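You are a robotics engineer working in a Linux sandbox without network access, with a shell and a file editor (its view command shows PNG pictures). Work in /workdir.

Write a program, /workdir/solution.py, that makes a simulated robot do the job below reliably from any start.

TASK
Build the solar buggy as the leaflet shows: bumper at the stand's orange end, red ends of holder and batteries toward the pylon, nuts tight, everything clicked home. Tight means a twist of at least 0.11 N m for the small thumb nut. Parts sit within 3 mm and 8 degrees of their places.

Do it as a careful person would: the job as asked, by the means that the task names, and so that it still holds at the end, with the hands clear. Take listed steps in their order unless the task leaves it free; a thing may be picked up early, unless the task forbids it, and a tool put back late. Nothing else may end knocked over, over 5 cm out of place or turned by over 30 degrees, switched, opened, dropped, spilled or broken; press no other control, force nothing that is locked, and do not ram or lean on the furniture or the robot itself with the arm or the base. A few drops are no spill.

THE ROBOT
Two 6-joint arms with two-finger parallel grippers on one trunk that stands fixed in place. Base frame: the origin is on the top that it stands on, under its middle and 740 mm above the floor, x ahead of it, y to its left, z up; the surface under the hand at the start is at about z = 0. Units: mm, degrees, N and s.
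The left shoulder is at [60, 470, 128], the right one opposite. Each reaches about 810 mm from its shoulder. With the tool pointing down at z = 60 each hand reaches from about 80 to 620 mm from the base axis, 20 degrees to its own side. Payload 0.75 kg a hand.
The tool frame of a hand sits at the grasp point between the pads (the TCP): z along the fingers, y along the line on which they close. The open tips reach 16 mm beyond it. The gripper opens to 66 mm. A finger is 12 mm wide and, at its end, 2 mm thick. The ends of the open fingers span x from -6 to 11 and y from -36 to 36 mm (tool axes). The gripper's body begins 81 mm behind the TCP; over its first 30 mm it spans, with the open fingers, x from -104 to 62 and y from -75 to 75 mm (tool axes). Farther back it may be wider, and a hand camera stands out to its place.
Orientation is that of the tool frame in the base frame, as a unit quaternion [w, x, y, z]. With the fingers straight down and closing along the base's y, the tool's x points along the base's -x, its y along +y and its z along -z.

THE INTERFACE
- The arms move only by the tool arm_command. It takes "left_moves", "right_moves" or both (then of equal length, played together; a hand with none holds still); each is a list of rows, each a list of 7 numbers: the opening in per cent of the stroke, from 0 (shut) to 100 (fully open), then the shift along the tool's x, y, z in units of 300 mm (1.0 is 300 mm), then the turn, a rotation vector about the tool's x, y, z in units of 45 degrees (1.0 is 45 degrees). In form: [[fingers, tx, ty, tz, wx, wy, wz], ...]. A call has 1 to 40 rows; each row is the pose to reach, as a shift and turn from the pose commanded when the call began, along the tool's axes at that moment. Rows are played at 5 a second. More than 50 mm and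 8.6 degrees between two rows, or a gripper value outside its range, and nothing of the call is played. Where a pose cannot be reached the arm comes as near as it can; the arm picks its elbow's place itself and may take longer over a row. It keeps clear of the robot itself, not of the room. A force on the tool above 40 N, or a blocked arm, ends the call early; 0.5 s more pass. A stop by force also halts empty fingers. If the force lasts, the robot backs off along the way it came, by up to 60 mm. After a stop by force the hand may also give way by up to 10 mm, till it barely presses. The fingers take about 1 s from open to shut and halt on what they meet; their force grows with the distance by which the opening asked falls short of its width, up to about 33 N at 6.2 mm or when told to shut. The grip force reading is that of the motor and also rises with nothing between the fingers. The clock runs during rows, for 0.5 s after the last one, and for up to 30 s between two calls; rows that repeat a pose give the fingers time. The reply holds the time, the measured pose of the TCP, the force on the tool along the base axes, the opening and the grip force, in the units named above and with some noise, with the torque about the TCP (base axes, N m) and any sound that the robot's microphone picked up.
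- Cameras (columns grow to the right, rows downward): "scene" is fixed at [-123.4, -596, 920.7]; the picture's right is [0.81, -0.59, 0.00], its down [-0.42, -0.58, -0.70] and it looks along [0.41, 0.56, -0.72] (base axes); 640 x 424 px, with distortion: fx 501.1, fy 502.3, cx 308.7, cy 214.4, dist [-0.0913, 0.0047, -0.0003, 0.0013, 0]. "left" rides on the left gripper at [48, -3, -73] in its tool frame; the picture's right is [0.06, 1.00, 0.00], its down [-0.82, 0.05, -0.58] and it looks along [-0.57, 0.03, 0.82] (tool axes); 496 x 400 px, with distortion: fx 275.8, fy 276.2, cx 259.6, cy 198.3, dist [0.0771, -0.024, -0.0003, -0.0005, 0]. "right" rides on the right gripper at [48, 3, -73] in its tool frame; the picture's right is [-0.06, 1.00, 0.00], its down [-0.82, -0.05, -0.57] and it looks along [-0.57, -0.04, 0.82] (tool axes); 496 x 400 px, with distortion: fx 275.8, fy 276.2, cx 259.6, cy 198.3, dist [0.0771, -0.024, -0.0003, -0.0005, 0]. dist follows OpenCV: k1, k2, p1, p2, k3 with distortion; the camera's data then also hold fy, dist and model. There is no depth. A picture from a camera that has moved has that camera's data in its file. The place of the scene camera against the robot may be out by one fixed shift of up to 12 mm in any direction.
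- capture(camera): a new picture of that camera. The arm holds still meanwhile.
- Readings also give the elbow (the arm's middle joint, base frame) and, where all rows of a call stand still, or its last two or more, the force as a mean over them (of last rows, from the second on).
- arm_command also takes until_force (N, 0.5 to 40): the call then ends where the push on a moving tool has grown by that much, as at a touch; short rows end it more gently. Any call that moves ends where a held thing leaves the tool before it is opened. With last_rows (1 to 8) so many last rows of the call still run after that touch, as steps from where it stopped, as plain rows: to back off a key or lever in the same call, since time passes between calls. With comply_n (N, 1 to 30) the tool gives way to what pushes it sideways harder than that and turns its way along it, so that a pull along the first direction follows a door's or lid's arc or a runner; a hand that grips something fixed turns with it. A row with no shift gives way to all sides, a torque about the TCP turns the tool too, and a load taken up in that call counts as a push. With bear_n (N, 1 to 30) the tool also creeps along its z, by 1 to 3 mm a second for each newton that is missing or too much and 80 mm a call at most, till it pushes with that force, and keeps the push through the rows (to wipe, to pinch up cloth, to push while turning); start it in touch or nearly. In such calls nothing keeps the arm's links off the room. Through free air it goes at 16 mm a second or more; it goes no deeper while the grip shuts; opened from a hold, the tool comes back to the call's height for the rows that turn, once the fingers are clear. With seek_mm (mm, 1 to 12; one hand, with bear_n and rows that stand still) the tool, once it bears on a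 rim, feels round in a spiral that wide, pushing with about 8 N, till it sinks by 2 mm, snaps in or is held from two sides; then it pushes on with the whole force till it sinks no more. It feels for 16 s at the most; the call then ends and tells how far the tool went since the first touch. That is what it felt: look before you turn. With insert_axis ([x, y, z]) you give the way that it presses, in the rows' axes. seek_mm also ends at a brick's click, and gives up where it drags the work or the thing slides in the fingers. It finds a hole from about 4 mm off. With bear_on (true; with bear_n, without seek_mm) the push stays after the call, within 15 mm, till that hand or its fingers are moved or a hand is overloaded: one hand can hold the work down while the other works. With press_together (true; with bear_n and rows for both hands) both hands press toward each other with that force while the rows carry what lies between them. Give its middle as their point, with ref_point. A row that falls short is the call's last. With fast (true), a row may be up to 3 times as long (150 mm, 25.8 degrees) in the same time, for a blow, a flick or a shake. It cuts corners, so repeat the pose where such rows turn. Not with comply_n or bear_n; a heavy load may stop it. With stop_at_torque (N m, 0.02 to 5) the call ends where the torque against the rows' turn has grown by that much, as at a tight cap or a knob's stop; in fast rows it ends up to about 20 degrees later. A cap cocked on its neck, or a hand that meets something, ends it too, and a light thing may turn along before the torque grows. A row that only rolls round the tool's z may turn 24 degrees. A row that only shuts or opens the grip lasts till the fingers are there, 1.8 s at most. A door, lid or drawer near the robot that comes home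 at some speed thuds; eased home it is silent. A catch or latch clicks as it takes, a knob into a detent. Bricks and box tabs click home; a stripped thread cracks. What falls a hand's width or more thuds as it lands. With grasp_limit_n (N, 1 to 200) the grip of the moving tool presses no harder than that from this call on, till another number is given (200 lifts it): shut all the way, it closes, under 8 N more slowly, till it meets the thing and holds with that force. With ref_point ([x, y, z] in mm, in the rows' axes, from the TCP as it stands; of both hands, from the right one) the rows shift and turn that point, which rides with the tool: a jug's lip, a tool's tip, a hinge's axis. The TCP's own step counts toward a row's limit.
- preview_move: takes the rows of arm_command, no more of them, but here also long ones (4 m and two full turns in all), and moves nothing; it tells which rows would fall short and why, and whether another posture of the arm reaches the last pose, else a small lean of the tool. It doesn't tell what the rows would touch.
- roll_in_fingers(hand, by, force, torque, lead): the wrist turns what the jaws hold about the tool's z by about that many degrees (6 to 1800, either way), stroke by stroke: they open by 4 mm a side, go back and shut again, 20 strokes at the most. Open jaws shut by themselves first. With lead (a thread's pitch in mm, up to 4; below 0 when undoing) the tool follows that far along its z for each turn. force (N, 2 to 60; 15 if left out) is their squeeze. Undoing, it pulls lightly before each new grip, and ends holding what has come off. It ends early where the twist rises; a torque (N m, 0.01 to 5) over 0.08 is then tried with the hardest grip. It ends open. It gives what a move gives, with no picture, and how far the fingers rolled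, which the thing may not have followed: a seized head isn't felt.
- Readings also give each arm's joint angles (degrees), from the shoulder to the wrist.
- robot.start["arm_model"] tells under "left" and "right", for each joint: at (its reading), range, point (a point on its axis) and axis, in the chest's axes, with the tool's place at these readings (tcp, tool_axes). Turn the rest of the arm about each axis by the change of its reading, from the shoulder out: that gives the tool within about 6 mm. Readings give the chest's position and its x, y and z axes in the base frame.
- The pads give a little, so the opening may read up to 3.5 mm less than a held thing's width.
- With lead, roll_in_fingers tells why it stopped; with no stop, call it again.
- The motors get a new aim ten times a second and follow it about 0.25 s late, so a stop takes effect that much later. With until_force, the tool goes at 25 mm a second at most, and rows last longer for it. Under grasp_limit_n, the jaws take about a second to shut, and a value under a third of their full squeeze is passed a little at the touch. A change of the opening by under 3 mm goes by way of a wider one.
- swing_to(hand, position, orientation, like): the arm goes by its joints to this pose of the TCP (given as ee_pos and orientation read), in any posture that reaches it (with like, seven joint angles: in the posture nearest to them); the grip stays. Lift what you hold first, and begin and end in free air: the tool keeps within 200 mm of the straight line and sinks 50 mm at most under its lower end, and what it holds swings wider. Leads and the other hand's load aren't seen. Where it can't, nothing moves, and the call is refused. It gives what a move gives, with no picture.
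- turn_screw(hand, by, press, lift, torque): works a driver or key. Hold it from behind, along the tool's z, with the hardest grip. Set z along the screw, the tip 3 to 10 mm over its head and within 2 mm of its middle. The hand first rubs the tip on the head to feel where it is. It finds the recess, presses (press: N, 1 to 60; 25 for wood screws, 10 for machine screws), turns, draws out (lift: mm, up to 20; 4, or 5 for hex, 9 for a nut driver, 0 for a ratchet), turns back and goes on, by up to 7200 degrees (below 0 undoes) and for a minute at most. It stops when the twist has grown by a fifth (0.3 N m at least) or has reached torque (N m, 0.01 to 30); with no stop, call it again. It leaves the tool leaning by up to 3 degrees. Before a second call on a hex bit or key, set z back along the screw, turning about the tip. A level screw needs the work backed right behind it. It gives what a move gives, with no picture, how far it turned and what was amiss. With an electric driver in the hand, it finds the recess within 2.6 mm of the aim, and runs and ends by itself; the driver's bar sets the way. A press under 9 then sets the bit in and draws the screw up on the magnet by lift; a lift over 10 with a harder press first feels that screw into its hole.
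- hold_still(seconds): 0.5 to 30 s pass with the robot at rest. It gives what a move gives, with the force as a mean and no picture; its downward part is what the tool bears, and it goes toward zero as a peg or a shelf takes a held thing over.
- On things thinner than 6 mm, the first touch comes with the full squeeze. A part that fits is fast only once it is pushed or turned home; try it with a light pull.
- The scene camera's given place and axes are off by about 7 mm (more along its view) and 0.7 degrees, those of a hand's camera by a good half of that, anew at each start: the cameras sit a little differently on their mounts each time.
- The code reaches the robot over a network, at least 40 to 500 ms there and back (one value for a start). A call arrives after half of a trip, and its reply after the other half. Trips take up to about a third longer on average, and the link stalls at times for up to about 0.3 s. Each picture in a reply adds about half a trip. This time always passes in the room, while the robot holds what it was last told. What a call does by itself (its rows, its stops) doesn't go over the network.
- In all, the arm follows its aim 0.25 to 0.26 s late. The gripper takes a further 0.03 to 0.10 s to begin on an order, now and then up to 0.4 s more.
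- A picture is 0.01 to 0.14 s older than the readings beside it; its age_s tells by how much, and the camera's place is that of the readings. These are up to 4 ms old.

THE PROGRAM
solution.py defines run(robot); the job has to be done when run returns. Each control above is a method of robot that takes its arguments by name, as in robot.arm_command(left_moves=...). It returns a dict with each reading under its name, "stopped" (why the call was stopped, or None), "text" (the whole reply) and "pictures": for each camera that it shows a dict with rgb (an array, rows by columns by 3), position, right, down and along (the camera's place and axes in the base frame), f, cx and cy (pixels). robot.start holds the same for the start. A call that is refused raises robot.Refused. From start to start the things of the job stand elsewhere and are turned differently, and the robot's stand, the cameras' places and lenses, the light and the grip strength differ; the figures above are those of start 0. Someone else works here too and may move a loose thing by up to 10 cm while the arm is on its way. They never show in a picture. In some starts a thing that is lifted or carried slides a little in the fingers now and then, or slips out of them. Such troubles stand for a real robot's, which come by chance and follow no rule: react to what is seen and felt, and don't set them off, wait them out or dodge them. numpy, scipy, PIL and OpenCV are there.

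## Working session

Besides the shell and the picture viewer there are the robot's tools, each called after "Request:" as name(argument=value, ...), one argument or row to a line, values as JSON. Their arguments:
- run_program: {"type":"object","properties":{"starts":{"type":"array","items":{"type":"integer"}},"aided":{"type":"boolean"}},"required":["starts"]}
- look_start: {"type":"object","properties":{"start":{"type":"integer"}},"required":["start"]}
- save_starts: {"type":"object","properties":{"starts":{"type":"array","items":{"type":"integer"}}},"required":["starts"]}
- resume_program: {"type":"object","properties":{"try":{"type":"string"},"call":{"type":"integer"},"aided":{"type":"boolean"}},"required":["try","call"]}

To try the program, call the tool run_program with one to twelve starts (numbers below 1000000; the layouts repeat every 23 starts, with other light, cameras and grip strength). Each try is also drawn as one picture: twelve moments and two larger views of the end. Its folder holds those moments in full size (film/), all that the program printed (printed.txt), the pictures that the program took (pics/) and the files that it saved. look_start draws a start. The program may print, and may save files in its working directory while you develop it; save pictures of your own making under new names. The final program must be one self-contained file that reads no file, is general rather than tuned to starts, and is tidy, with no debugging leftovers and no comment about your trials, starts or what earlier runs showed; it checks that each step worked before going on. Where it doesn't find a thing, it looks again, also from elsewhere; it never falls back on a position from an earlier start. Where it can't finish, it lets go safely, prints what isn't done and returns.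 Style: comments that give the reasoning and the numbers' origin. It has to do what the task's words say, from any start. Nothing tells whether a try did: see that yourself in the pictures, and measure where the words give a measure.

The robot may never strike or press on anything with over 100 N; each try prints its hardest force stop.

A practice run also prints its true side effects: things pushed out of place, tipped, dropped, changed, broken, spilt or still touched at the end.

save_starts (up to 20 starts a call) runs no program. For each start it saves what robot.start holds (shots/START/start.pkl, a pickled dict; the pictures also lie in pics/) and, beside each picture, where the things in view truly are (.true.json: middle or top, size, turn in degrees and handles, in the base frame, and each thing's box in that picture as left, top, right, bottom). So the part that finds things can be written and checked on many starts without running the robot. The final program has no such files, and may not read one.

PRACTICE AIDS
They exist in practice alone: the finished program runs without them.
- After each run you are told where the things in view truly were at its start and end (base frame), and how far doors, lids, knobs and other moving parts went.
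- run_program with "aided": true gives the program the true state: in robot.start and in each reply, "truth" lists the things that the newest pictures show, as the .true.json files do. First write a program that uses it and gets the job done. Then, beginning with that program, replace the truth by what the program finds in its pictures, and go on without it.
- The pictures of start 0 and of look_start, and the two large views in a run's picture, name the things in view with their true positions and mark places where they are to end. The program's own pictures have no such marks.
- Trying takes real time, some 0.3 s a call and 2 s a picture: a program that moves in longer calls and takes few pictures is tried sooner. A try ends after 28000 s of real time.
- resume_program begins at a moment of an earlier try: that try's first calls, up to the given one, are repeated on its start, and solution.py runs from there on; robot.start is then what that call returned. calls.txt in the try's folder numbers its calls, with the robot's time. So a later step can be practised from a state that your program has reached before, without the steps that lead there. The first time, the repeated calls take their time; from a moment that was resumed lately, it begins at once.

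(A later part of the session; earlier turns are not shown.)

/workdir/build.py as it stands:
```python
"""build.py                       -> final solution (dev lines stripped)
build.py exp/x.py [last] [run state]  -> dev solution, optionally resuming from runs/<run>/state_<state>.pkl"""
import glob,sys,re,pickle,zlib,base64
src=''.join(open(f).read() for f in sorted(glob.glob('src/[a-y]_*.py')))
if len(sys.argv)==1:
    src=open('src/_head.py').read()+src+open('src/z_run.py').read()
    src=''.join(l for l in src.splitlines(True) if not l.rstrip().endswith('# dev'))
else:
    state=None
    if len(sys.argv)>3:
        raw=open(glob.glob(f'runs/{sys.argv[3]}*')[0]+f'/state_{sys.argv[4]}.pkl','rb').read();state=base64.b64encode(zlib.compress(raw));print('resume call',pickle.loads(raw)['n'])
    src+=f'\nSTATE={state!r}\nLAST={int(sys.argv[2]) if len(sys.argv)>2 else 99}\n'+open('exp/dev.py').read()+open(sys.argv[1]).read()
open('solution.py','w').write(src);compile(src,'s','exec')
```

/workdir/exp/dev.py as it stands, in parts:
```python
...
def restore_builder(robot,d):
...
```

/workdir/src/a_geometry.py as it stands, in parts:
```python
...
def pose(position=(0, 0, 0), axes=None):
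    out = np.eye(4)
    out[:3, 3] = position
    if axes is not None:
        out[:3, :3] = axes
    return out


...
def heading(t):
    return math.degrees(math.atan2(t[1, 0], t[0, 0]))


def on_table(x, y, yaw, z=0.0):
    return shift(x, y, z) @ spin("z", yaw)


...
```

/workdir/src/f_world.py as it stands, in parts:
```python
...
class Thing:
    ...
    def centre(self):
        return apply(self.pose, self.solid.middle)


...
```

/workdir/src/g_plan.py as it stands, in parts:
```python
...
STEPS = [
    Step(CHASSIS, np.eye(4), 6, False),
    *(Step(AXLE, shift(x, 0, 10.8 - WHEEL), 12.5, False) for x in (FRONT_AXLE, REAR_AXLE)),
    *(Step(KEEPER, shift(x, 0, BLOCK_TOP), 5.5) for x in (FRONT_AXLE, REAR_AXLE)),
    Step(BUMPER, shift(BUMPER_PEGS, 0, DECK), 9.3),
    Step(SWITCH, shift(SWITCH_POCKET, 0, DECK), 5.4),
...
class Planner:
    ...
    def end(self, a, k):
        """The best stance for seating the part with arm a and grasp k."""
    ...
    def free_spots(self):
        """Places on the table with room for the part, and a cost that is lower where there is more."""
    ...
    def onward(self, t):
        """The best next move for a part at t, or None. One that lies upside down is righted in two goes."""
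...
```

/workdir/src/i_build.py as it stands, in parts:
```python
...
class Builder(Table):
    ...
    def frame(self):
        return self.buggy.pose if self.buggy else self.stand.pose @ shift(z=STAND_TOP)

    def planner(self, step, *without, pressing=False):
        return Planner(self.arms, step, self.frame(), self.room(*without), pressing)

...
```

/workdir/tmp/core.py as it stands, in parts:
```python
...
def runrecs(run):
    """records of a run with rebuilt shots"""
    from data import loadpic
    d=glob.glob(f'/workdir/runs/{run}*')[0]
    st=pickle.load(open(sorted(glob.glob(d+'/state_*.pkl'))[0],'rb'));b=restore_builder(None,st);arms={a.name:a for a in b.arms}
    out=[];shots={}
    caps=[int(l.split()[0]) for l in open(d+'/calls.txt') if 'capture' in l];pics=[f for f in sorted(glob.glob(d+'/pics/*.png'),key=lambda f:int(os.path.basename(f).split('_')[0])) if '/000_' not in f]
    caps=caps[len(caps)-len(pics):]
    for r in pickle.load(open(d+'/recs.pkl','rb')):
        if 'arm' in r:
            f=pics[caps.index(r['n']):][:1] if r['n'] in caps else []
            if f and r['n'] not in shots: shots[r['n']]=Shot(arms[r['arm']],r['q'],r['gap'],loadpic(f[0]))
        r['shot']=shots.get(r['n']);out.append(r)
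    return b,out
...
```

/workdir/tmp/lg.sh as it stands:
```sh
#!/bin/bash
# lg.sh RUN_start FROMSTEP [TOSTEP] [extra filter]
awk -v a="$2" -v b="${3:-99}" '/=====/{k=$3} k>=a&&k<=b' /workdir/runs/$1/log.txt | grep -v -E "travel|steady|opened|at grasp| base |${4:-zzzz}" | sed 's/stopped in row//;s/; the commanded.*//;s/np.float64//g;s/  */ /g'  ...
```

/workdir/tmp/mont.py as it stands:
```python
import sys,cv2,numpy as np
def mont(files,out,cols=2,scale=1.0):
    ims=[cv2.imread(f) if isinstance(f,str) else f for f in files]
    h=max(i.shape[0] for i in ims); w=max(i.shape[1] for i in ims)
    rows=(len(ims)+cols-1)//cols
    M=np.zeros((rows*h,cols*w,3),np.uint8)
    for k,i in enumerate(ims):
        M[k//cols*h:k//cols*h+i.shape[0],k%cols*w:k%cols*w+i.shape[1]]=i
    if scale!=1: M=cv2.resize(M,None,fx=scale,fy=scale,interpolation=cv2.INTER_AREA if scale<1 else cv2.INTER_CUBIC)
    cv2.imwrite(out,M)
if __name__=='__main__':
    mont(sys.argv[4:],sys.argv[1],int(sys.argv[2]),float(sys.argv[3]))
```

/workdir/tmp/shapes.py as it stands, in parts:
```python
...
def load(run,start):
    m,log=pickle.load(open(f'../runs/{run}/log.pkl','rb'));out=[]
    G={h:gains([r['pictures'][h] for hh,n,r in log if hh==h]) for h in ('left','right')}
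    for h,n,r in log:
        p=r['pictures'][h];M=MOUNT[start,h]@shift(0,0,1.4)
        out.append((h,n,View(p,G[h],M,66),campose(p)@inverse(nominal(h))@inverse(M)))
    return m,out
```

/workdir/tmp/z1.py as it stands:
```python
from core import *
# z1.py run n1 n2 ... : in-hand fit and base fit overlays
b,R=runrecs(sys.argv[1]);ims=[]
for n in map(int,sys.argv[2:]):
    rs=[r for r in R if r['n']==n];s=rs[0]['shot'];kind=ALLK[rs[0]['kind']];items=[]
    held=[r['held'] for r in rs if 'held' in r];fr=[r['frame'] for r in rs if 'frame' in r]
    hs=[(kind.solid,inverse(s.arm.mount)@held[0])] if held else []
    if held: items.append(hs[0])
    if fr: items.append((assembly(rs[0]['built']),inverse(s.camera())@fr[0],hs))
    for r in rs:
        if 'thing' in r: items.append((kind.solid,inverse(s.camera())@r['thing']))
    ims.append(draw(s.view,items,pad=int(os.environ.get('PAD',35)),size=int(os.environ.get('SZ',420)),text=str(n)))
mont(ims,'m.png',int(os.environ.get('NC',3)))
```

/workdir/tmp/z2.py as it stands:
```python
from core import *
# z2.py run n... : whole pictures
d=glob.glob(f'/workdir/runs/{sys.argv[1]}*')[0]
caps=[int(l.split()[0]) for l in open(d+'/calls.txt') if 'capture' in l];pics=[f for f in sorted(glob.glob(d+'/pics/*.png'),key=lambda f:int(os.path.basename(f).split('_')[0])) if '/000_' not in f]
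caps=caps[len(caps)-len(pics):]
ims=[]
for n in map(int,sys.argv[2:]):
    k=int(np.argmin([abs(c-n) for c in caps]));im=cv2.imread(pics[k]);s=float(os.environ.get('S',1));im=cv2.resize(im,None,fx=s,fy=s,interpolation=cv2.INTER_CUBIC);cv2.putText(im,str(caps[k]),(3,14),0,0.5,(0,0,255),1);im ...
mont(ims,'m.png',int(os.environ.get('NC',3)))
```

View /workdir/tmp/m.png

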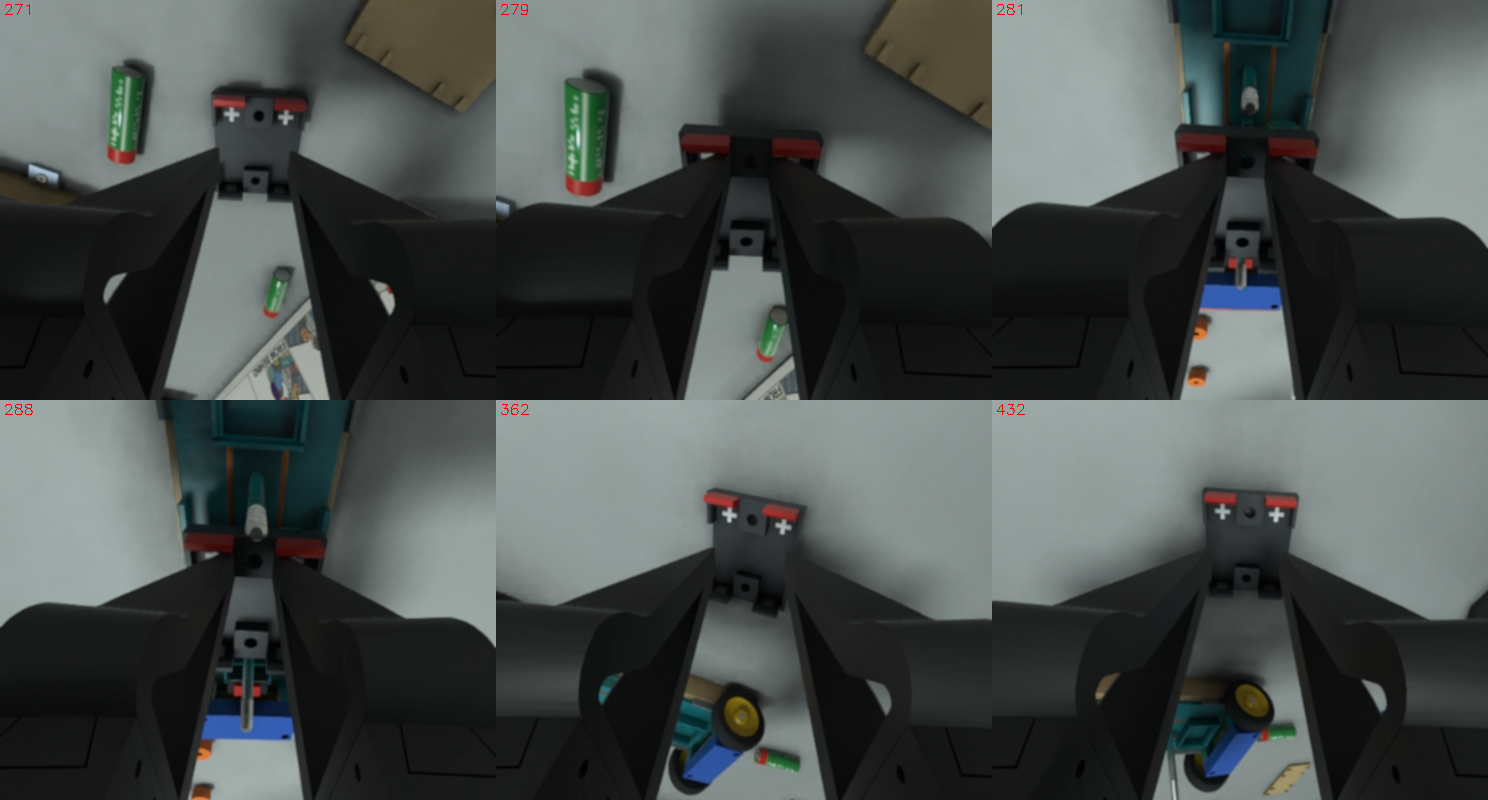

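```bash
cd /workdir/tmp; export OMP_NUM_THREADS=1 OPENBLAS_NUM_THREADS=1; cat > z3.py <<'E'
from core import *
d='/workdir/runs/029_start10'
st=pickle.load(open(d+'/state_7.pkl','rb'));b=restore_builder(None,st)
for t in b.loose: print(t.kind.name,t.centre().round(),round(heading(t.pose)))
print('frame',b.frame()[:3,3],heading(b.frame()))
R=pickle.load(open(d+'/recs.pkl','rb'))
for r in R:
    if r['what']=='carry' and r['n']==279: print(r['path'][::2].round())
E
python3 z3.py; cat ../runs/029_start10/printed.txt | tail -5
```

```text
panel [ 445. -148.   14.] 86
propeller [ 159. -330.    6.] 31
holder [393. 250.   9.] -66
battery [323. 232.   7.] 96
battery [468. 137.   7.] 107
spacer [ 207. -108.   18.] -132
spacer [ 526. -295.   18.] -8
nut [ 250. -148.    7.] -1
nut [ 246. -248.    7.] 18
clip [ 459. -258.    9.] 167
pylon [ 352. -149.   34.] 7
motor [ 377. -221.    8.] -119
frame [286.29  43.72  20.  ] -89.67914570595717
[[387. 262.  41.]
 [406. 231.  40.]
 [424. 201.  46.]
 [438. 173.  46.]
 [446. 148.  46.]
 [449. 126.  46.]
 [444. 107.  46.]
 [432.  92.  40.]
 [413.  81.  40.]
 [387.  72.  40.]
 [357.  66.  54.]
 [322.  63.  88.]
 [286.  60. 106.]]
the holder won't go into its place; trying again
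the holder isn't where it was; trying again
stopped in row 17 (left hand): the held thing left the tool; the commanded pose is now the measured one; trying again
the holder won't go into its place; trying again
the holder isn't where it was; trying again
```

```bash
cd /workdir/tmp; export OMP_NUM_THREADS=1 OPENBLAS_NUM_THREADS=1; python3 z2.py 029_start28 405 407 392; cp m.png m1.png; NC=3 SZ=490 python3 z1.py 029_start1 867 872 876;  python3 -c "
import cv2,numpy as np
a,b=cv2.imread('m1.png'),cv2.imread('m.png');w=max(a.shape[1],b.shape[1]);p=lambda x:np.pad(x,((0,0),(0,w-x.shape[1]),(0,0)));cv2.imwrite('m.png',np.vstack([p(a),p(b)]))"; W=170 ./lg.sh 029_start1 18 18 candidate | head -12;  for s in 7 13 17; do W=150 ./lg.sh 029_start$s 18 18 "candidate|hover|carry" | tail -9; done
```

```text
831 ===== 18 propeller t 2014 real 2444
831 plan propeller right 0.00 12.25 [ 400.15 -339.59] [170. -20.] 33 33 [0. 0.] [ 1.69 -3.18 24.4 ]
834 hover 0.76 0.74 229 [-0.16 0.04 0.58]
836 hover 0.69 0.68 325 [0.7 0.23 0.68]
842 shut 19.70 21 [-1.3 0.63 1.34]
844 in hand [0.67 0.68 0.68 0.67 0.43] 234 [-0.54 0.07 0.27] [-0.21 0.54 -3.68]
844 carry [44. 44. 44. 44. 44. 44. 45.]
848 put down [ 0.29 0.46 -0.36]
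851 plan propeller left seat 2.49 [170.05 -19.4 ] [336.66 77.28] 33 33 [10. 85.] [-2.84 5.34 23.56]
854 hover 0.74 0.69 276 [ 0.16 0.51 -0.1 ]
856 hover 0.66 0.61 335 [ 0.09 -0.22 -0.3 ]
865 shut 19.70 21 [ 1.89 -1.31 0.79]
823 put down [ 0.05 -0.3 -0.04]
826 plan propeller left seat 2.40 [169.75 -20.25] [333.16 128.86] 33 33 [10. 87.] [-5.34 -2.84 23.56]
836 shut 19.80 21 [2.14 0.29 0.82]
838 in hand [0.68 0.68 0.69 0.6 0.68] 159 [ 0.98 -0.03 -0.13] [-1.83 2.11 -2.86]
843 off [-0.09 9.95 0.16] [-0.49 -0.24 -0.23]
844 in [1.45 4.25 0.88] [-5.6 10.3 3. ] 19.80 
845 ! snap 7 (left hand): it sank and bears again, or is held from two sides
845 sought [ 1.4 -2.24 1.17] [-1.3 1.3 -1. ] 19.80 snap
849 DONE t 2060 real 2513
753 plan propeller left seat 3.07 [ 114.89 -126.13] [285.31 23.65] 33 33 [10. 85.] [-2.84 5.34 23.56]
766 shut 19.80 21 [ 0.98 -1.2 0.78]
768 in hand [0.68 0.7 0.71 0.53 0.65] 174 [ 0.26 -0.03 -0.16] [-1.75 1.83 -3.84]
775 off [0.98 9.62 0.04] [ 0.07 0.16 -0.06]
777 off [ 0.48 10.78 0.19] [ 0.12 -0.12 -0.12]
778 in [-0.24 -0.04 -0.23] [-3. 3.9 2.1] 19.80 
779 ! snap 
779 pressed [-0.7 -3.12 -0.1 ] [-1.7 13.2 6.3] 19.80 snap
783 DONE t 1863 real 2379
826 put down [-0.48 -0.45 -0.53]
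829 plan propeller left seat 1.86 [170.09 -0.62] [333.18 24.76] 33 33 [ 0. 90.] [-3.18 -1.69 24.4 ]
839 shut 19.80 21 [-0.48 1.22 0.86]
841 in hand [0.71 0.71 0.71 0.67 0.72] 182 [0.21 0.09 0.11] [-0.43 1.13 -3.38]
850 off [ 0.46 10.39 0.5 ] [0.29 0.12 0.12]
851 in [0.17 0.52 0.33] [-3.8 3.3 1.4] 19.80 
852 ! snap 
852 pressed [-1.15 -2.52 0.03] [-1. 11.4 5.3] 19.80 snap
856 DONE t 2006 real 2501Traceback (most recent call last):
  File "/workdir/tmp/z1.py", line 5, in <module>
    rs=[r for r in R if r['n']==n];s=rs[0]['shot'];kind=ALLK[rs[0]['kind']];items=[]
                                     ~~^^^
IndexError: list index out of range
```

View /workdir/tmp/m.png

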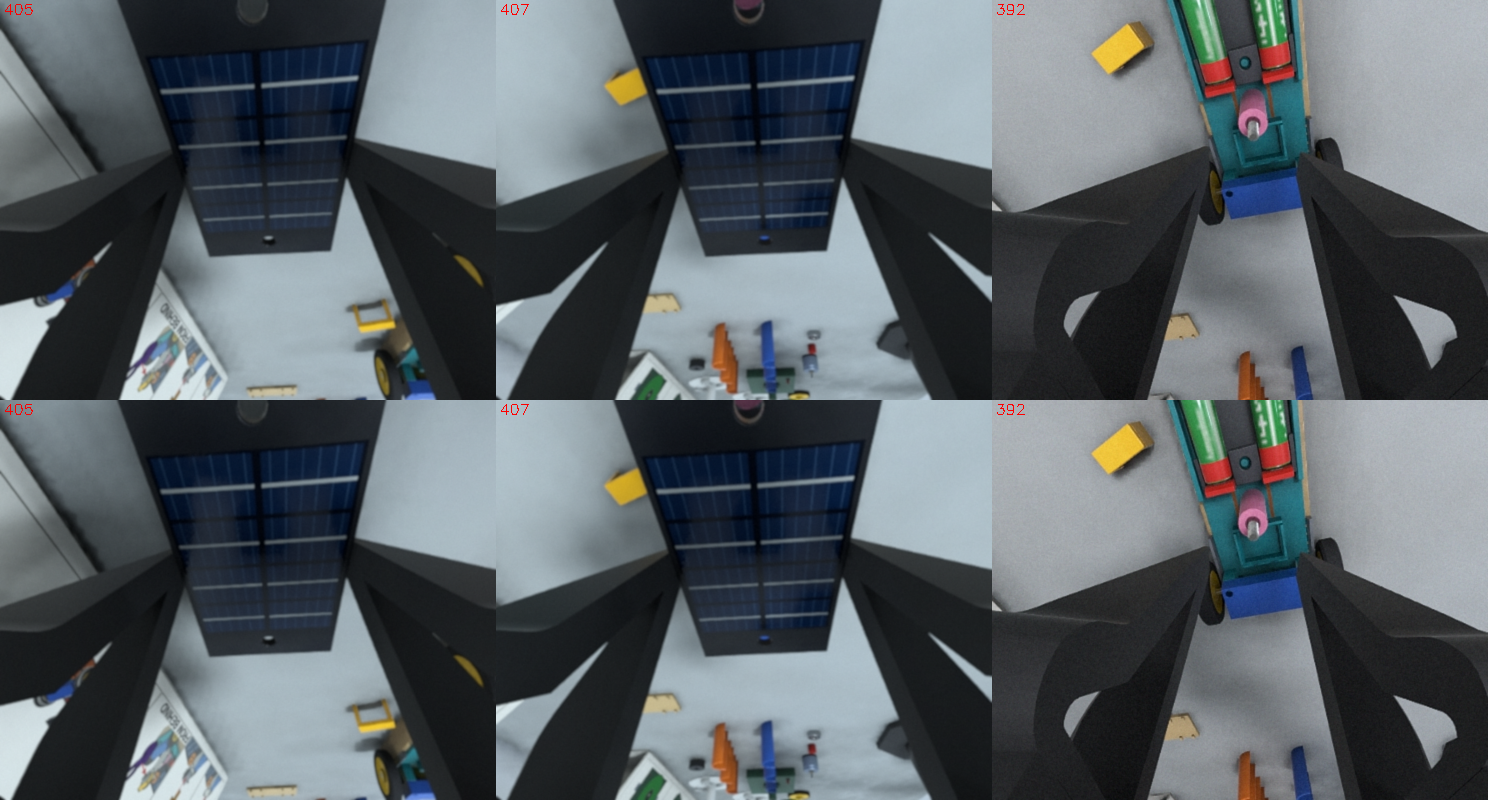

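```bash
cd /workdir/tmp; export OMP_NUM_THREADS=1 OPENBLAS_NUM_THREADS=1; for d in ../runs/02[0-9]_start*; do [ -f $d/log.txt ] && awk '/=====/{k=$4} k=="panel"' $d/log.txt | grep -E " base | in \[|sought|moved|TROUBLE" | awk -v d=$(basename $d) 'BEGIN{printf "%s: ",d} $2=="base"{printf "b%s/%s ",$3,$4} $2!="base"{s=$0; sub(/^[0-9]+ /,"",s); sub(/\].*/,"]",s); printf "%s ",s} END{print ""}' | grep b0; done | cut -c1-220; sed -i 's/^b,R=runrecs(sys.argv\[1\]);ims=\[\]/b,R=runrecs(sys.argv[1]);ims=[];R=[r for r in R if r["shot"]]/' z1.py; NC=3 S=1 python3 z2.py 029_start1 867 869 876
```

```text
026_start8: b0.99/10 b0.79/163 b0.79/153 in [-0.08  0.97  9.19] moved -1.00 [0.39 0.8  2.87] sought 10 [-0.5   0.81  0.91] b0.70/959 
026_start9: b0.96/17 b0.88/128 b0.86/130 in [-0.29  1.13 11.84] moved -1.00 [-0.2   1.16  3.77] sought 10 [-1.3  -0.91  1.31] b0.75/828 
029_start1: b0.75/102 b0.79/159 in [ 0.44  0.83 10.8 ] moved [1.14 1.36 2.41] b0.68/1009 b0.66/933 b0.65/1427 
029_start13: b0.98/12 b0.83/150 b0.82/136 in [ 0.01  0.23 10.58] moved [0.09 0.51 2.84] b0.73/81 b0.70/85 b0.71/440 
029_start17: b0.99/13 b0.82/132 in [-0.17  0.16 10.36] moved [-0.22  0.57  0.69] b0.73/692 
029_start28: b0.00/0 TROUBLE the buggy can't be made out [337.38  42.78 108.2 ] 
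029_start7: b0.97/58 b0.85/213 b0.85/211 in [-0.95  0.47 10.44] moved [-0.81  0.79  1.17] b0.73/695 
```

View /workdir/tmp/m.png

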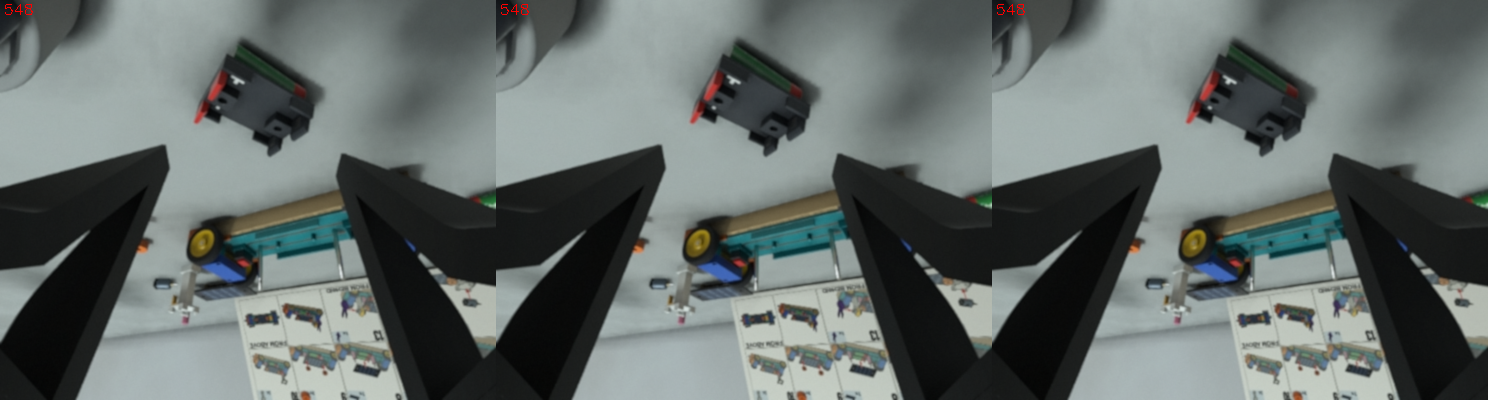

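```bash
cd /workdir/tmp; export OMP_NUM_THREADS=1 OPENBLAS_NUM_THREADS=1; sed -i "s#glob.glob(f'/workdir/runs/{run}\*')\[0\]#sorted(glob.glob(f'/workdir/runs/{run}*'))[0]#" core.py; sed -i "s#glob.glob(f'/workdir/runs/{sys.argv\[1\]}\*')\[0\]#sorted(glob.glob(f'/workdir/runs/{sys.argv[1]}*'))[0]#" z2.py; sed -i "s#glob.glob(f'runs/{sys.argv\[3\]}\*')\[0\]#sorted(glob.glob(f'runs/{sys.argv[3]}*'))[0]#" ../build.py; PAD=70 NC=3 SZ=520 python3 z1.py 029_start1 867 869 876; cp m.png m1.png; PAD=70 NC=3 SZ=520 python3 z1.py 029_start7 838 840 843;  python3 -c "
import cv2,numpy as np
a,b=cv2.imread('m1.png'),cv2.imread('m.png');w=max(a.shape[1],b.shape[1]);p=lambda x:np.pad(x,((0,0),(0,w-x.shape[1]),(0,0)));cv2.imwrite('m.png',np.vstack([p(a),p(b)]))"
```

```text
(no output)
```

View /workdir/tmp/m.png

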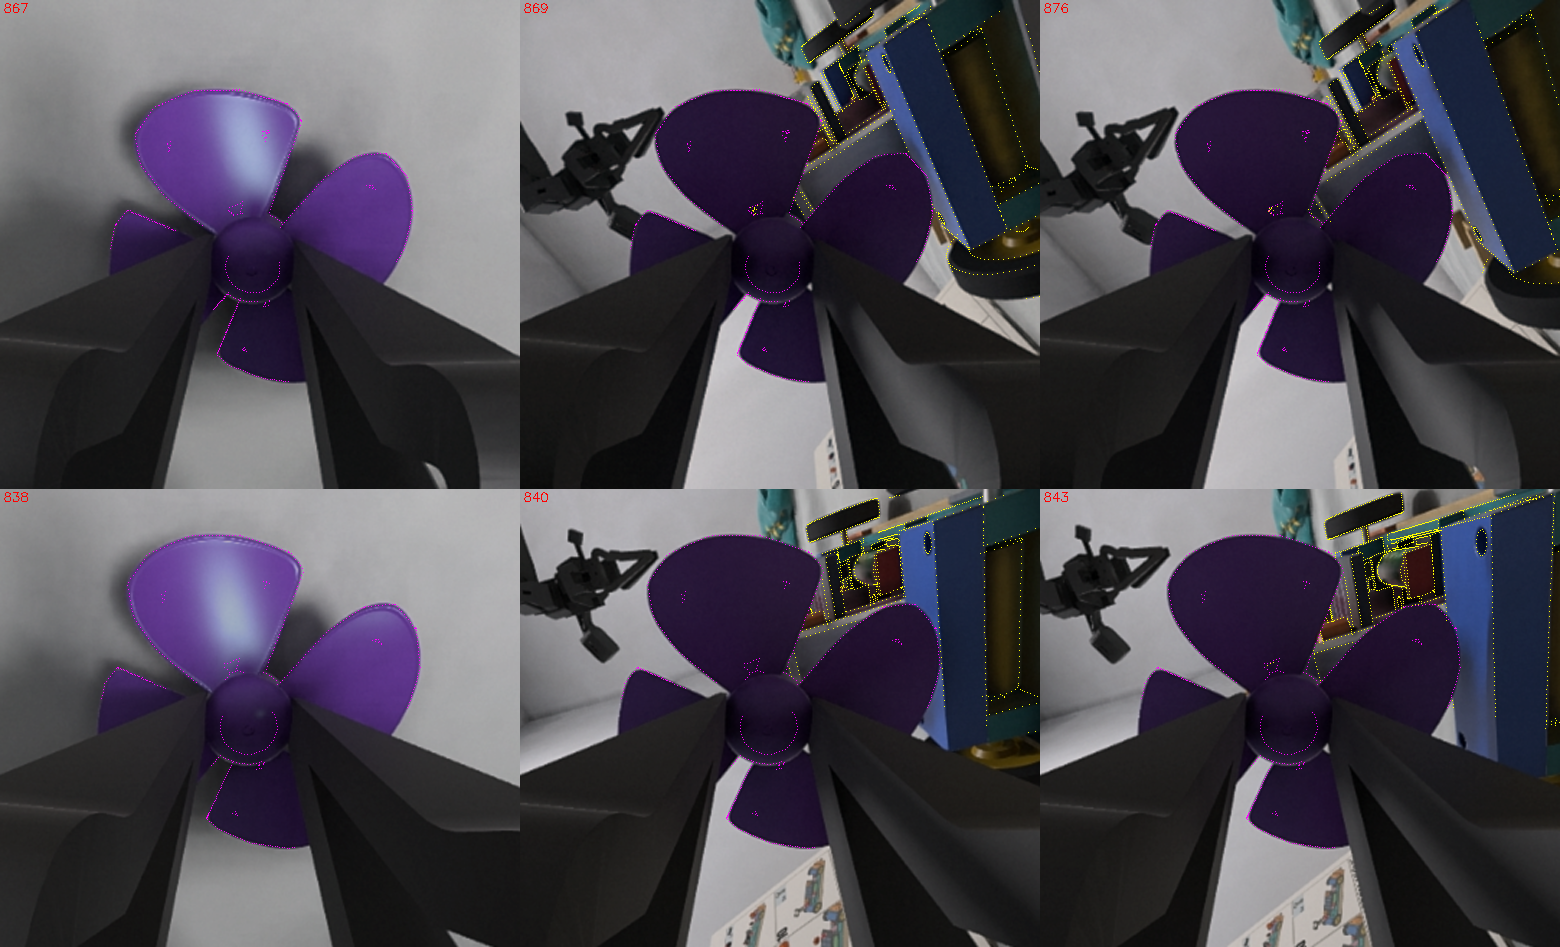

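```bash
cd /workdir/tmp; cat /sys/fs/cgroup/memory.events 2>/dev/null; cat /sys/fs/cgroup/memory.peak 2>/dev/null; awk '$1>=498 && $1<=512' ../runs/029_start7/log.txt | cut -c1-170; echo; W=150 ./lg.sh 029_start17 1 2 "candidate|hover|carry" | head -30; cat ed.py
```

```text
498 stroke False 139.19 20.20 [ 0.36 -0.06 -1.58]
501 base 0.63 894 [-0.71  0.48  1.91] [-0.08 -0.28 -1.06]
501 nut 0.77 0.00 [0.   0.   0.77] [ 27.98 -25.4   -6.03] []
504    !  stopped in row 3 (right hand): the force on the tool passed its limit at 40 N (the readings are from after the stop); the commanded pose is now the me
504 TROUBLE stopped in row 3 (right hand): the force on the tool passed its limit at 40 N (the readings are from after the stop); the commanded pose is now the measured o
505 travel 1 -0.10
507 travel 1 -0.10
509 travel 1 -0.10
511 travel 1 -0.10

88 ===== 1 axle t 166 real 896
88 plan axle right seat 2.19 [149.46 71.11] [ 332.22 -148.15] 24 20 [0. 0.] [ 0. -3.6 34.6]
98 shut 10.60 12 [0.51 0.67 0.06]
100 in hand [0.56 0.58 0.58 0.31 0.18] 178 [ 0.69 -0.04 -1.04] [-0.02 0.79 0.1 ]
102 SLID [0.36] 166 [-0.4 0.08 2.18] [-0.08 -2.76 0.17]
109 slid near the seat
111 SLID [0.28] 156 [ 3.23 0.09 -3.18] [-0.24 4.86 0.97]
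118 slid near the seat
120 SLID [0.34] 156 [-1.99 -0.16 -3.64] [-0.04 -3.11 0.33]
125 slid near the seat
127 SLID [0.41] 163 [-2.26 -0.02 -2.11] [-0.14 -2.35 -0.05]
132 off [ 0.23 0.17 17.14] [0.43 0.62 0.31]
133 in [0.24 0.23 4.64] [3.5 2.3 2.1] 10.20 
134 moved [0.98 0.75 4.16] [-0.1 -1. 17.9] 
142 tips 7 [-0.59 1.77 -0.54] [ 0. -1.8 13.4] 
146 ===== 2 axle t 296 real 997
146 plan axle left seat 3.52 [262.1 174.77] [333.66 33.29] 24 17.60 [0. 0.] [ 0. -3.6 34.6]
155 shut 10.60 12 [-0.04 -0.69 1.22]
157 in hand [0.63 0.63 0.63 0.29 0.21] 203 [-0.11 -0.12 0.19] [ 0.02 -0.12 -0.11]
163 off [-0.17 -0.23 17.04] [-0.11 0.46 0.15]
164 in [-0.28 -1.08 7.18] [ 1.1 -1.8 1.6] 10.60 
165 moved [ 0.26 -0.23 -0.64] [0.7 0.8 5.8] 
import os;os.chdir('/workdir')
def sub(f,a,b,cnt=1):
    s=open(f).read();assert s.count(a)>=1,(f,a);open(f,'w').write(s.replace(a,b) if cnt==0 else s.replace(a,b,cnt))
def between(f,a,b,new):
    s=open(f).read();i=s.index(a);j=s.index(b,i) if b else len(s);open(f,'w').write(s[:i]+new+s[j:])
A,B,C,D,E,F,G,H,I=['src/'+n+'.py' for n in 'a_geometry b_solids c_parts d_vision e_arm f_world g_plan h_table i_build'.split()]
```

```bash
cd /workdir/tmp; grep -v -E "candidate|travel|hover|at grasp|opened|steady| base " ../runs/029_start28/log.txt | awk '$1<230' | cut -c1-150 | head -50
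```

```text
50 chart [('chassis', 474, 44), ('axle', 144, 147), ('axle', 237, 1), ('panel', 488, -140), ('propeller', 504, -266), ('keeper', 292, 334), ('keeper',
50 FLIP keeper (1, 0, 0) False
50 FLIP bumper (1, 0, 0) False
50 FLIP switch (0, 1, 0) False
50 ===== 0 chassis t 80 real 798
50 plan chassis left seat 4.30 [473.92  44.44] [337.33  38.16] 66 66 [0. 0.] [-26.2   0.   19. ]
61 shut 57.40 58 [ 2.04  0.24 -2.45]
63 in hand [0.73 0.73 0.73 0.32 0.29] 1203 [-0.19  0.09  0.05] [ 0.26 -0.24 -0.01]
63 carry [42. 52. 52. 59. 59. 59. 72.]
72 off [-0.21  0.37 10.25] [-0.15 -0.22 -0.01]
73 in [-0.72 -1.23  0.62] [0.2 0.2 7.2] 57.40 
77 ===== 1 axle t 142 real 847
77 plan axle right seat 2.25 [236.88   1.07] [336.9  -48.64] 24 20 [0. 0.] [ 0.  -3.6 34.6]
80 TROUBLE the axle isn't where it was [238.73   4.24  89.54]
99 search axle 0.71 (array([201., -92.,  22.]), 0, True)
99 plan axle right seat 2.15 [200.56 -92.33] [336.9  -48.64] 24 20 [0. 0.] [ 0.   3.6 34.6]
108 shut 10.60 12 [-0.36  0.26  1.1 ]
110 in hand [0.62 0.63 0.63 0.32 0.16] 156 [ 0.64 -0.25 -0.4 ] [0.04 0.09 0.16]
110 carry [54. 54. 54. 72. 89. 89. 89.]
117 off [ 0.87 -0.03 15.22] [-0.13  0.46  0.08]
120 off [-0.45  0.37 17.82] [-0.38  0.09 -0.09]
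121 in [-0.61  1.32  6.84] [1.2 1.5 2.6] 10.60 
122 moved [-0.48  1.65  0.36] [1.3 1.1 3.1] 
126 ===== 2 axle t 264 real 935
126 plan axle left seat 3.31 [143.87 146.54] [336.68 134.61] 24 17.60 [0. 0.] [ 0.  -3.6 34.6]
136 shut 10.60 12 [ 0.76 -0.68  0.45]
138 in hand [0.64 0.65 0.65 0.26 0.22] 193 [ 0.43  0.1  -0.34] [ 0.    0.19 -0.11]
138 carry [55. 54. 54. 73. 89. 89. 89.]
146 off [ 0.09  0.15 16.19] [0.31 0.06 0.12]
147 in [-0.26 -0.05  6.73] [ 0.2 -1.3  2.1] 10.60 
148 moved [-0.46  0.05 -0.43] [ 0.2 -0.8  2.7] 
152 ===== 3 keeper t 325 real 981
152 plan keeper left seat 3.39 [505.37 422.92] [337.46 -47.63] 36 36 [10. 10.] [ 0.    5.8  17.18]
160 shut 23.00 24 [ 0.96  0.15 -0.19]
162 in hand [0.89 0.89 0.89 0.87 0.82] 57 [-0.01  0.01  0.06] [ 0.45 -0.44  0.14]
162 carry [40. 82. 52. 46. 46. 60. 86.]
165 SLID [0.86] 58 [0.12 0.   0.92] [-0.27 -0.34 -0.19]
169 off [0.2  0.68 9.8 ] [-0.37  0.   -0.09]
174 off [-0.13 -0.51 10.98] [-0.08  0.28 -0.08]
175    ! snap 
175 in [ 0.27 -0.51  1.43] [ 0.5 -2.2  7.7] 23.00 snap
179 ===== 4 keeper t 388 real 1028
179 plan keeper left seat 1.05 [292.49 333.55] [336.54 133.53] 36 36 [0. 0.] [ 0.  -3.6 17. ]
188 shut 23.10 24 [0.33 0.25 0.48]
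190 in hand [0.88 0.88 0.88 0.46 0.47] 73 [0.27 0.02 0.2 ] [ 0.11 -0.57 -0.08]
190 carry [39. 37. 43. 43. 43. 71. 85.]
196 off [-0.31 -0.02 10.15] [-0.72  0.25  0.06]
197    ! snap 
197 in [0.71 0.17 0.5 ] [ 0.8 -0.7  6.2] 23.00 snap
201 ===== 5 bumper t 437 real 1062
```

```bash
cd /workdir/tmp; export OMP_NUM_THREADS=1 OPENBLAS_NUM_THREADS=1; awk '/^#/{n=substr($1,2)+0} n>=496&&n<=504' ../runs/029_start7/raw.txt | grep -E "^#|right_ee_pos|right_joint|right_force|stopped|fell|short" | cut -c1-200; PAD=25 NC=4 SZ=400 python3 z1.py 029_start17 100 102 109 111 118 127 132 157
```

```text
#496 arm_command {} [('right_moves', 11, [49.394, 0.003, -0.002, -0.001, 0.004, 0.007, 0.005])]
right_ee_pos: [336.2, -2.3, 83.6]
right_force: [2.6, 3.1, 2.2]
right_joint angles: [59.6, 41.9, 0.0, 53.5, -0.5, 84.6, -139.7]
#497 arm_command {'grasp_limit_n': 10} [('right_moves', 3, [0.0, 0.0, 0.0, 0.0, 0.0, 0.0, 0.0])]
right_ee_pos: [335.6, -1.9, 82.5]
right_force: [-1.7, -3.8, 1.7]
right_joint angles: [59.6, 42.0, 0.0, 53.5, -0.2, 84.6, -139.7]
#498 arm_command {'stop_at_torque': 0.07} [('right_moves', 19, [0.0, 0.0, 0.0, 0.0, 0.0, 0.0, -1.786])]
right_ee_pos: [336.1, -2.0, 81.2]
right_force: [4.5, 4.1, 7.6]
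right_joint angles: [59.5, 42.1, 0.0, 53.5, -0.2, 84.5, 139.2]
#499 arm_command {} [('right_moves', 3, [49.394, 0.0, 0.0, 0.0, 0.0, 0.0, 0.0])]
right_ee_pos: [334.8, -1.6, 80.3]
right_force: [2.1, 3.7, 2.5]
right_joint angles: [59.6, 42.3, 0.0, 53.5, -0.1, 84.6, 139.9]
#500 arm_command {} [('right_moves', 13, [49.394, 0.0, 0.0, 0.0, 0.0, 0.0, 1.778])]
right_ee_pos: [363.6, -25.7, 78.9]
right_force: [7.0, -20.3, 2.7]
right_joint angles: [56.8, 42.3, 0.0, 53.7, -3.0, 85.7, -139.2]
#502 arm_command {} [('right_moves', 11, [49.394, 0.001, -0.007, -0.008, -0.01, -0.009, 0.08])]
right_ee_pos: [362.5, -22.2, 89.6]
right_force: [9.4, -14.1, 7.1]
right_joint angles: [57.0, 42.5, 0.0, 51.3, -3.0, 87.8, -136.3]
#503 arm_command {} [('right_moves', 11, [49.394, -0.07, -0.093, 0.005, 0.054, -0.019, -0.061])]
right_ee_pos: [363.6, -21.5, 87.7]
right_force: [12.6, -26.9, 11.1]
right_joint angles: [56.8, 42.5, 0.0, 51.6, -2.5, 87.1, -136.3]
#504 arm_command {} [('right_moves', 11, [49.394, -0.075, -0.089, -0.001, 0.04, -0.019, -0.065])]
right_ee_pos: [366.8, -22.3, 90.4]
right_force: [3.1, 6.7, 1.8]
right_joint angles: [56.4, 42.6, 0.0, 51.0, -2.2, 87.5, -136.7]
stopped in row 3 (right hand): the force on the tool passed its limit at 40 N (the readings are from after the stop); the commanded pose is now the measured one
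```

View /workdir/tmp/m.png

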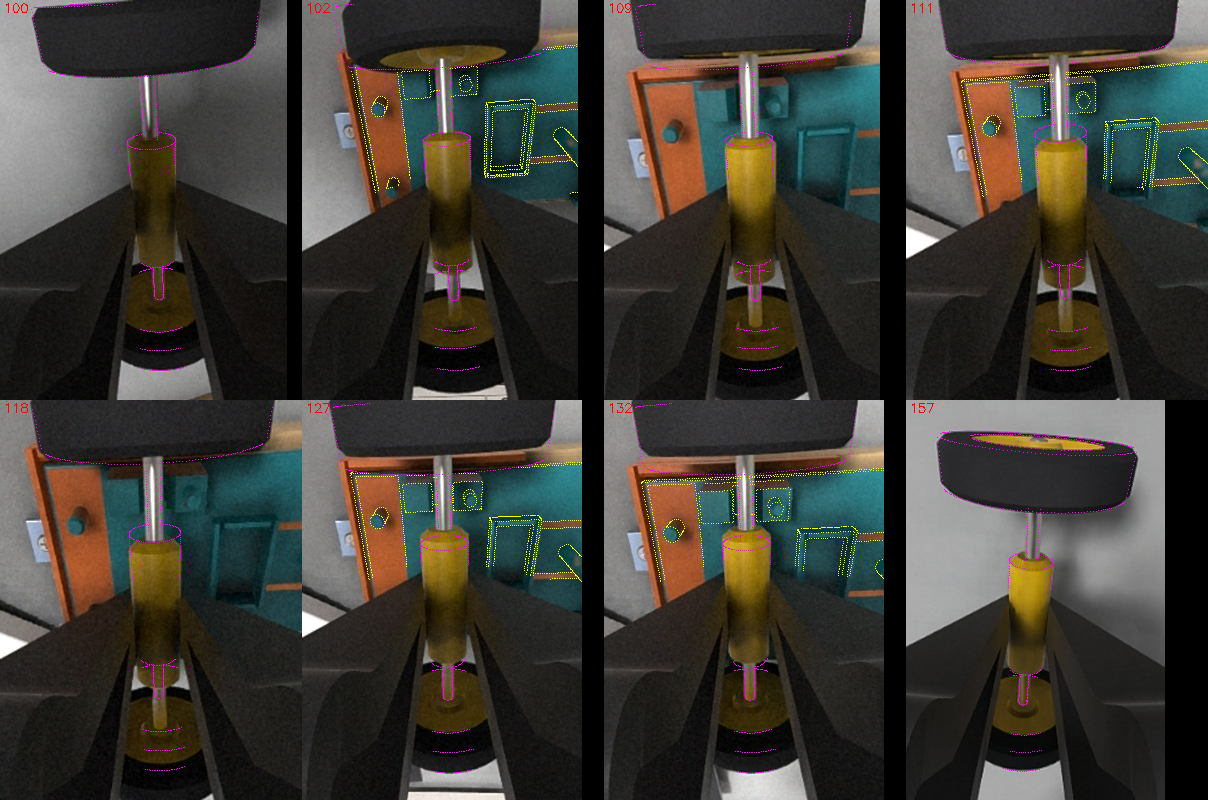

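```bash
cd /workdir/tmp; export OMP_NUM_THREADS=1 OPENBLAS_NUM_THREADS=1; grep -E "plan|carry|search|TROUBLE|put down|!|dragged" ../runs/029_start17/log.txt | awk '$1<110 || /pylon/' | cut -c1-160; cat > x7.py <<'E'
from core import *
# every kind in every stable rest, at a free spot: how many moves to the seat?
d='/workdir/runs/'+sys.argv[1];rng=np.random.default_rng(int(sys.argv[2]) if len(sys.argv)>2 else 0)
for i,step in enumerate(STEPS):
    if i and STEPS[i-1].kind is step.kind or len(step.kind.rests)==1: continue
    if len(sys.argv)>3 and step.kind.name not in sys.argv[3:]: continue
    b=restore_builder(None,pickle.load(open(d+f'/state_{i}.pkl','rb')))
    thing=next(t for t in b.loose if t.kind is step.kind);P=b.planner(step,thing);spots,c=P.free_spots();out=[]
    for rest in step.kind.rests:
        if not rest.stable: continue
        for rep in range(2):
            spot=spots[c<np.percentile(c,40)+1e-6];spot=spot[rng.integers(len(spot))];t=on_table(*spot[:2],rng.uniform(0,360))@rest.pose;seq=[]
            for n in range(5):
                m=P.onward(t)
                if not m: seq.append('X');break
                if m.goal=='seat': seq.append(f'seat{m.cost:.0f}');break
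                seq.append(f'{m.goal.tilt:.0f}');t=m.end.part if m.goal.stable else on_table(*m.end.part[:2,3],0)
            out.append(f"{(-rest.pose[2,:3]).round().astype(int)}:{'>'.join(seq)}")
    print(step.kind.name,' '.join(out),flush=True)
E
timeout 550 python3 x7.py 029_start13
```

```text
50 plan chassis right seat 4.36 [461.76 -32.39] [332.71 -62.72] 66 66 [0. 0.] [21.  0. 19.]
88 plan axle right seat 2.19 [149.46  71.11] [ 332.22 -148.15] 24 20 [0. 0.] [ 0.  -3.6 34.6]
100 carry [ 67.  82.  69.  54.  81.  89. 113.]
253 plan pylon right 0.00 12.35 [ 379.39 -170.99] [130. -80.] 40 40 [10. 10.] [ 3.55  0.   61.37]
256 TROUBLE the pylon isn't where it was [ 380.28 -159.48  115.16]
273 search pylon 0.77 (array([ 365., -217.,   13.]), 84, True)
705 plan pylon right seat 25.42 [ 384.31 -189.82] [333.15   5.74] 40 40 [44. 40.] [-2.76  0.   59.69]
keeper [ 0  0 -1]:seat8 [ 0  0 -1]:0>seat1 [1 0 0]:X [1 0 0]:X [-1  0  0]:X [-1  0  0]:X [0 0 1]:X [0 0 1]:X
bumper [ 0  0 -1]:0>seat15 [ 0  0 -1]:seat15 [1 0 0]:0>seat15 [1 0 0]:0>seat15 [-1  0  0]:0>seat15 [-1  0  0]:X
switch [ 0  0 -1]:seat2 [ 0  0 -1]:seat4 [1 0 0]:X [1 0 0]:0>seat2 [-1  0  0]:X [-1  0  0]:X [0 1 0]:0>seat2 [0 1 0]:X [ 0 -1  0]:X [ 0 -1  0]:X [0 0 1]:90>0>seat2 [0 0 1]:90>0>seat2
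holder [ 0  0 -1]:seat2 [ 0  0 -1]:seat5 [1 0 0]:X [1 0 0]:X [-1  0  0]:X [-1  0  0]:X [0 0 1]:X [0 0 1]:X
spacer [ 0  0 -1]:seat7 [ 0  0 -1]:seat7 [1 0 0]:seat31 [1 0 0]:seat30 [-1  0  0]:seat29 [-1  0  0]:X
panel [ 0  0 -1]:X [ 0  0 -1]:X [0 0 1]:X [0 0 1]:X
nut [ 0  0 -1]:seat1 [ 0  0 -1]:0>seat1 [1 0 0]:0>seat1 [1 0 0]:X [-1  0  0]:0>seat1 [-1  0  0]:X [0 0 1]:90>0>seat1 [0 0 1]:90>0>seat1
pylon [ 0  0 -1]:seat1 [ 0  0 -1]:seat3 [1 0 0]:X [1 0 0]:0>seat1 [-1  0  0]:seat26 [-1  0  0]:seat23 [0 1 0]:0>seat1 [0 1 0]:0>seat1 [ 0 -1  0]:0>seat1 [ 0 -1  0]:0>seat1
clip [ 0  0 -1]:seat4 [ 0  0 -1]:seat3 [1 0 0]:seat34 [1 0 0]:seat34 [-1  0  0]:seat34 [-1  0  0]:0>seat3 [0 1 0]:0>seat3 [0 1 0]:0>seat3 [ 0 -1  0]:0>seat3 [ 0 -1  0]:X [0 0 1]:X [0 0 1]:X
propeller [ 0  0 -1]:seat3 [ 0  0 -1]:0>seat3
```

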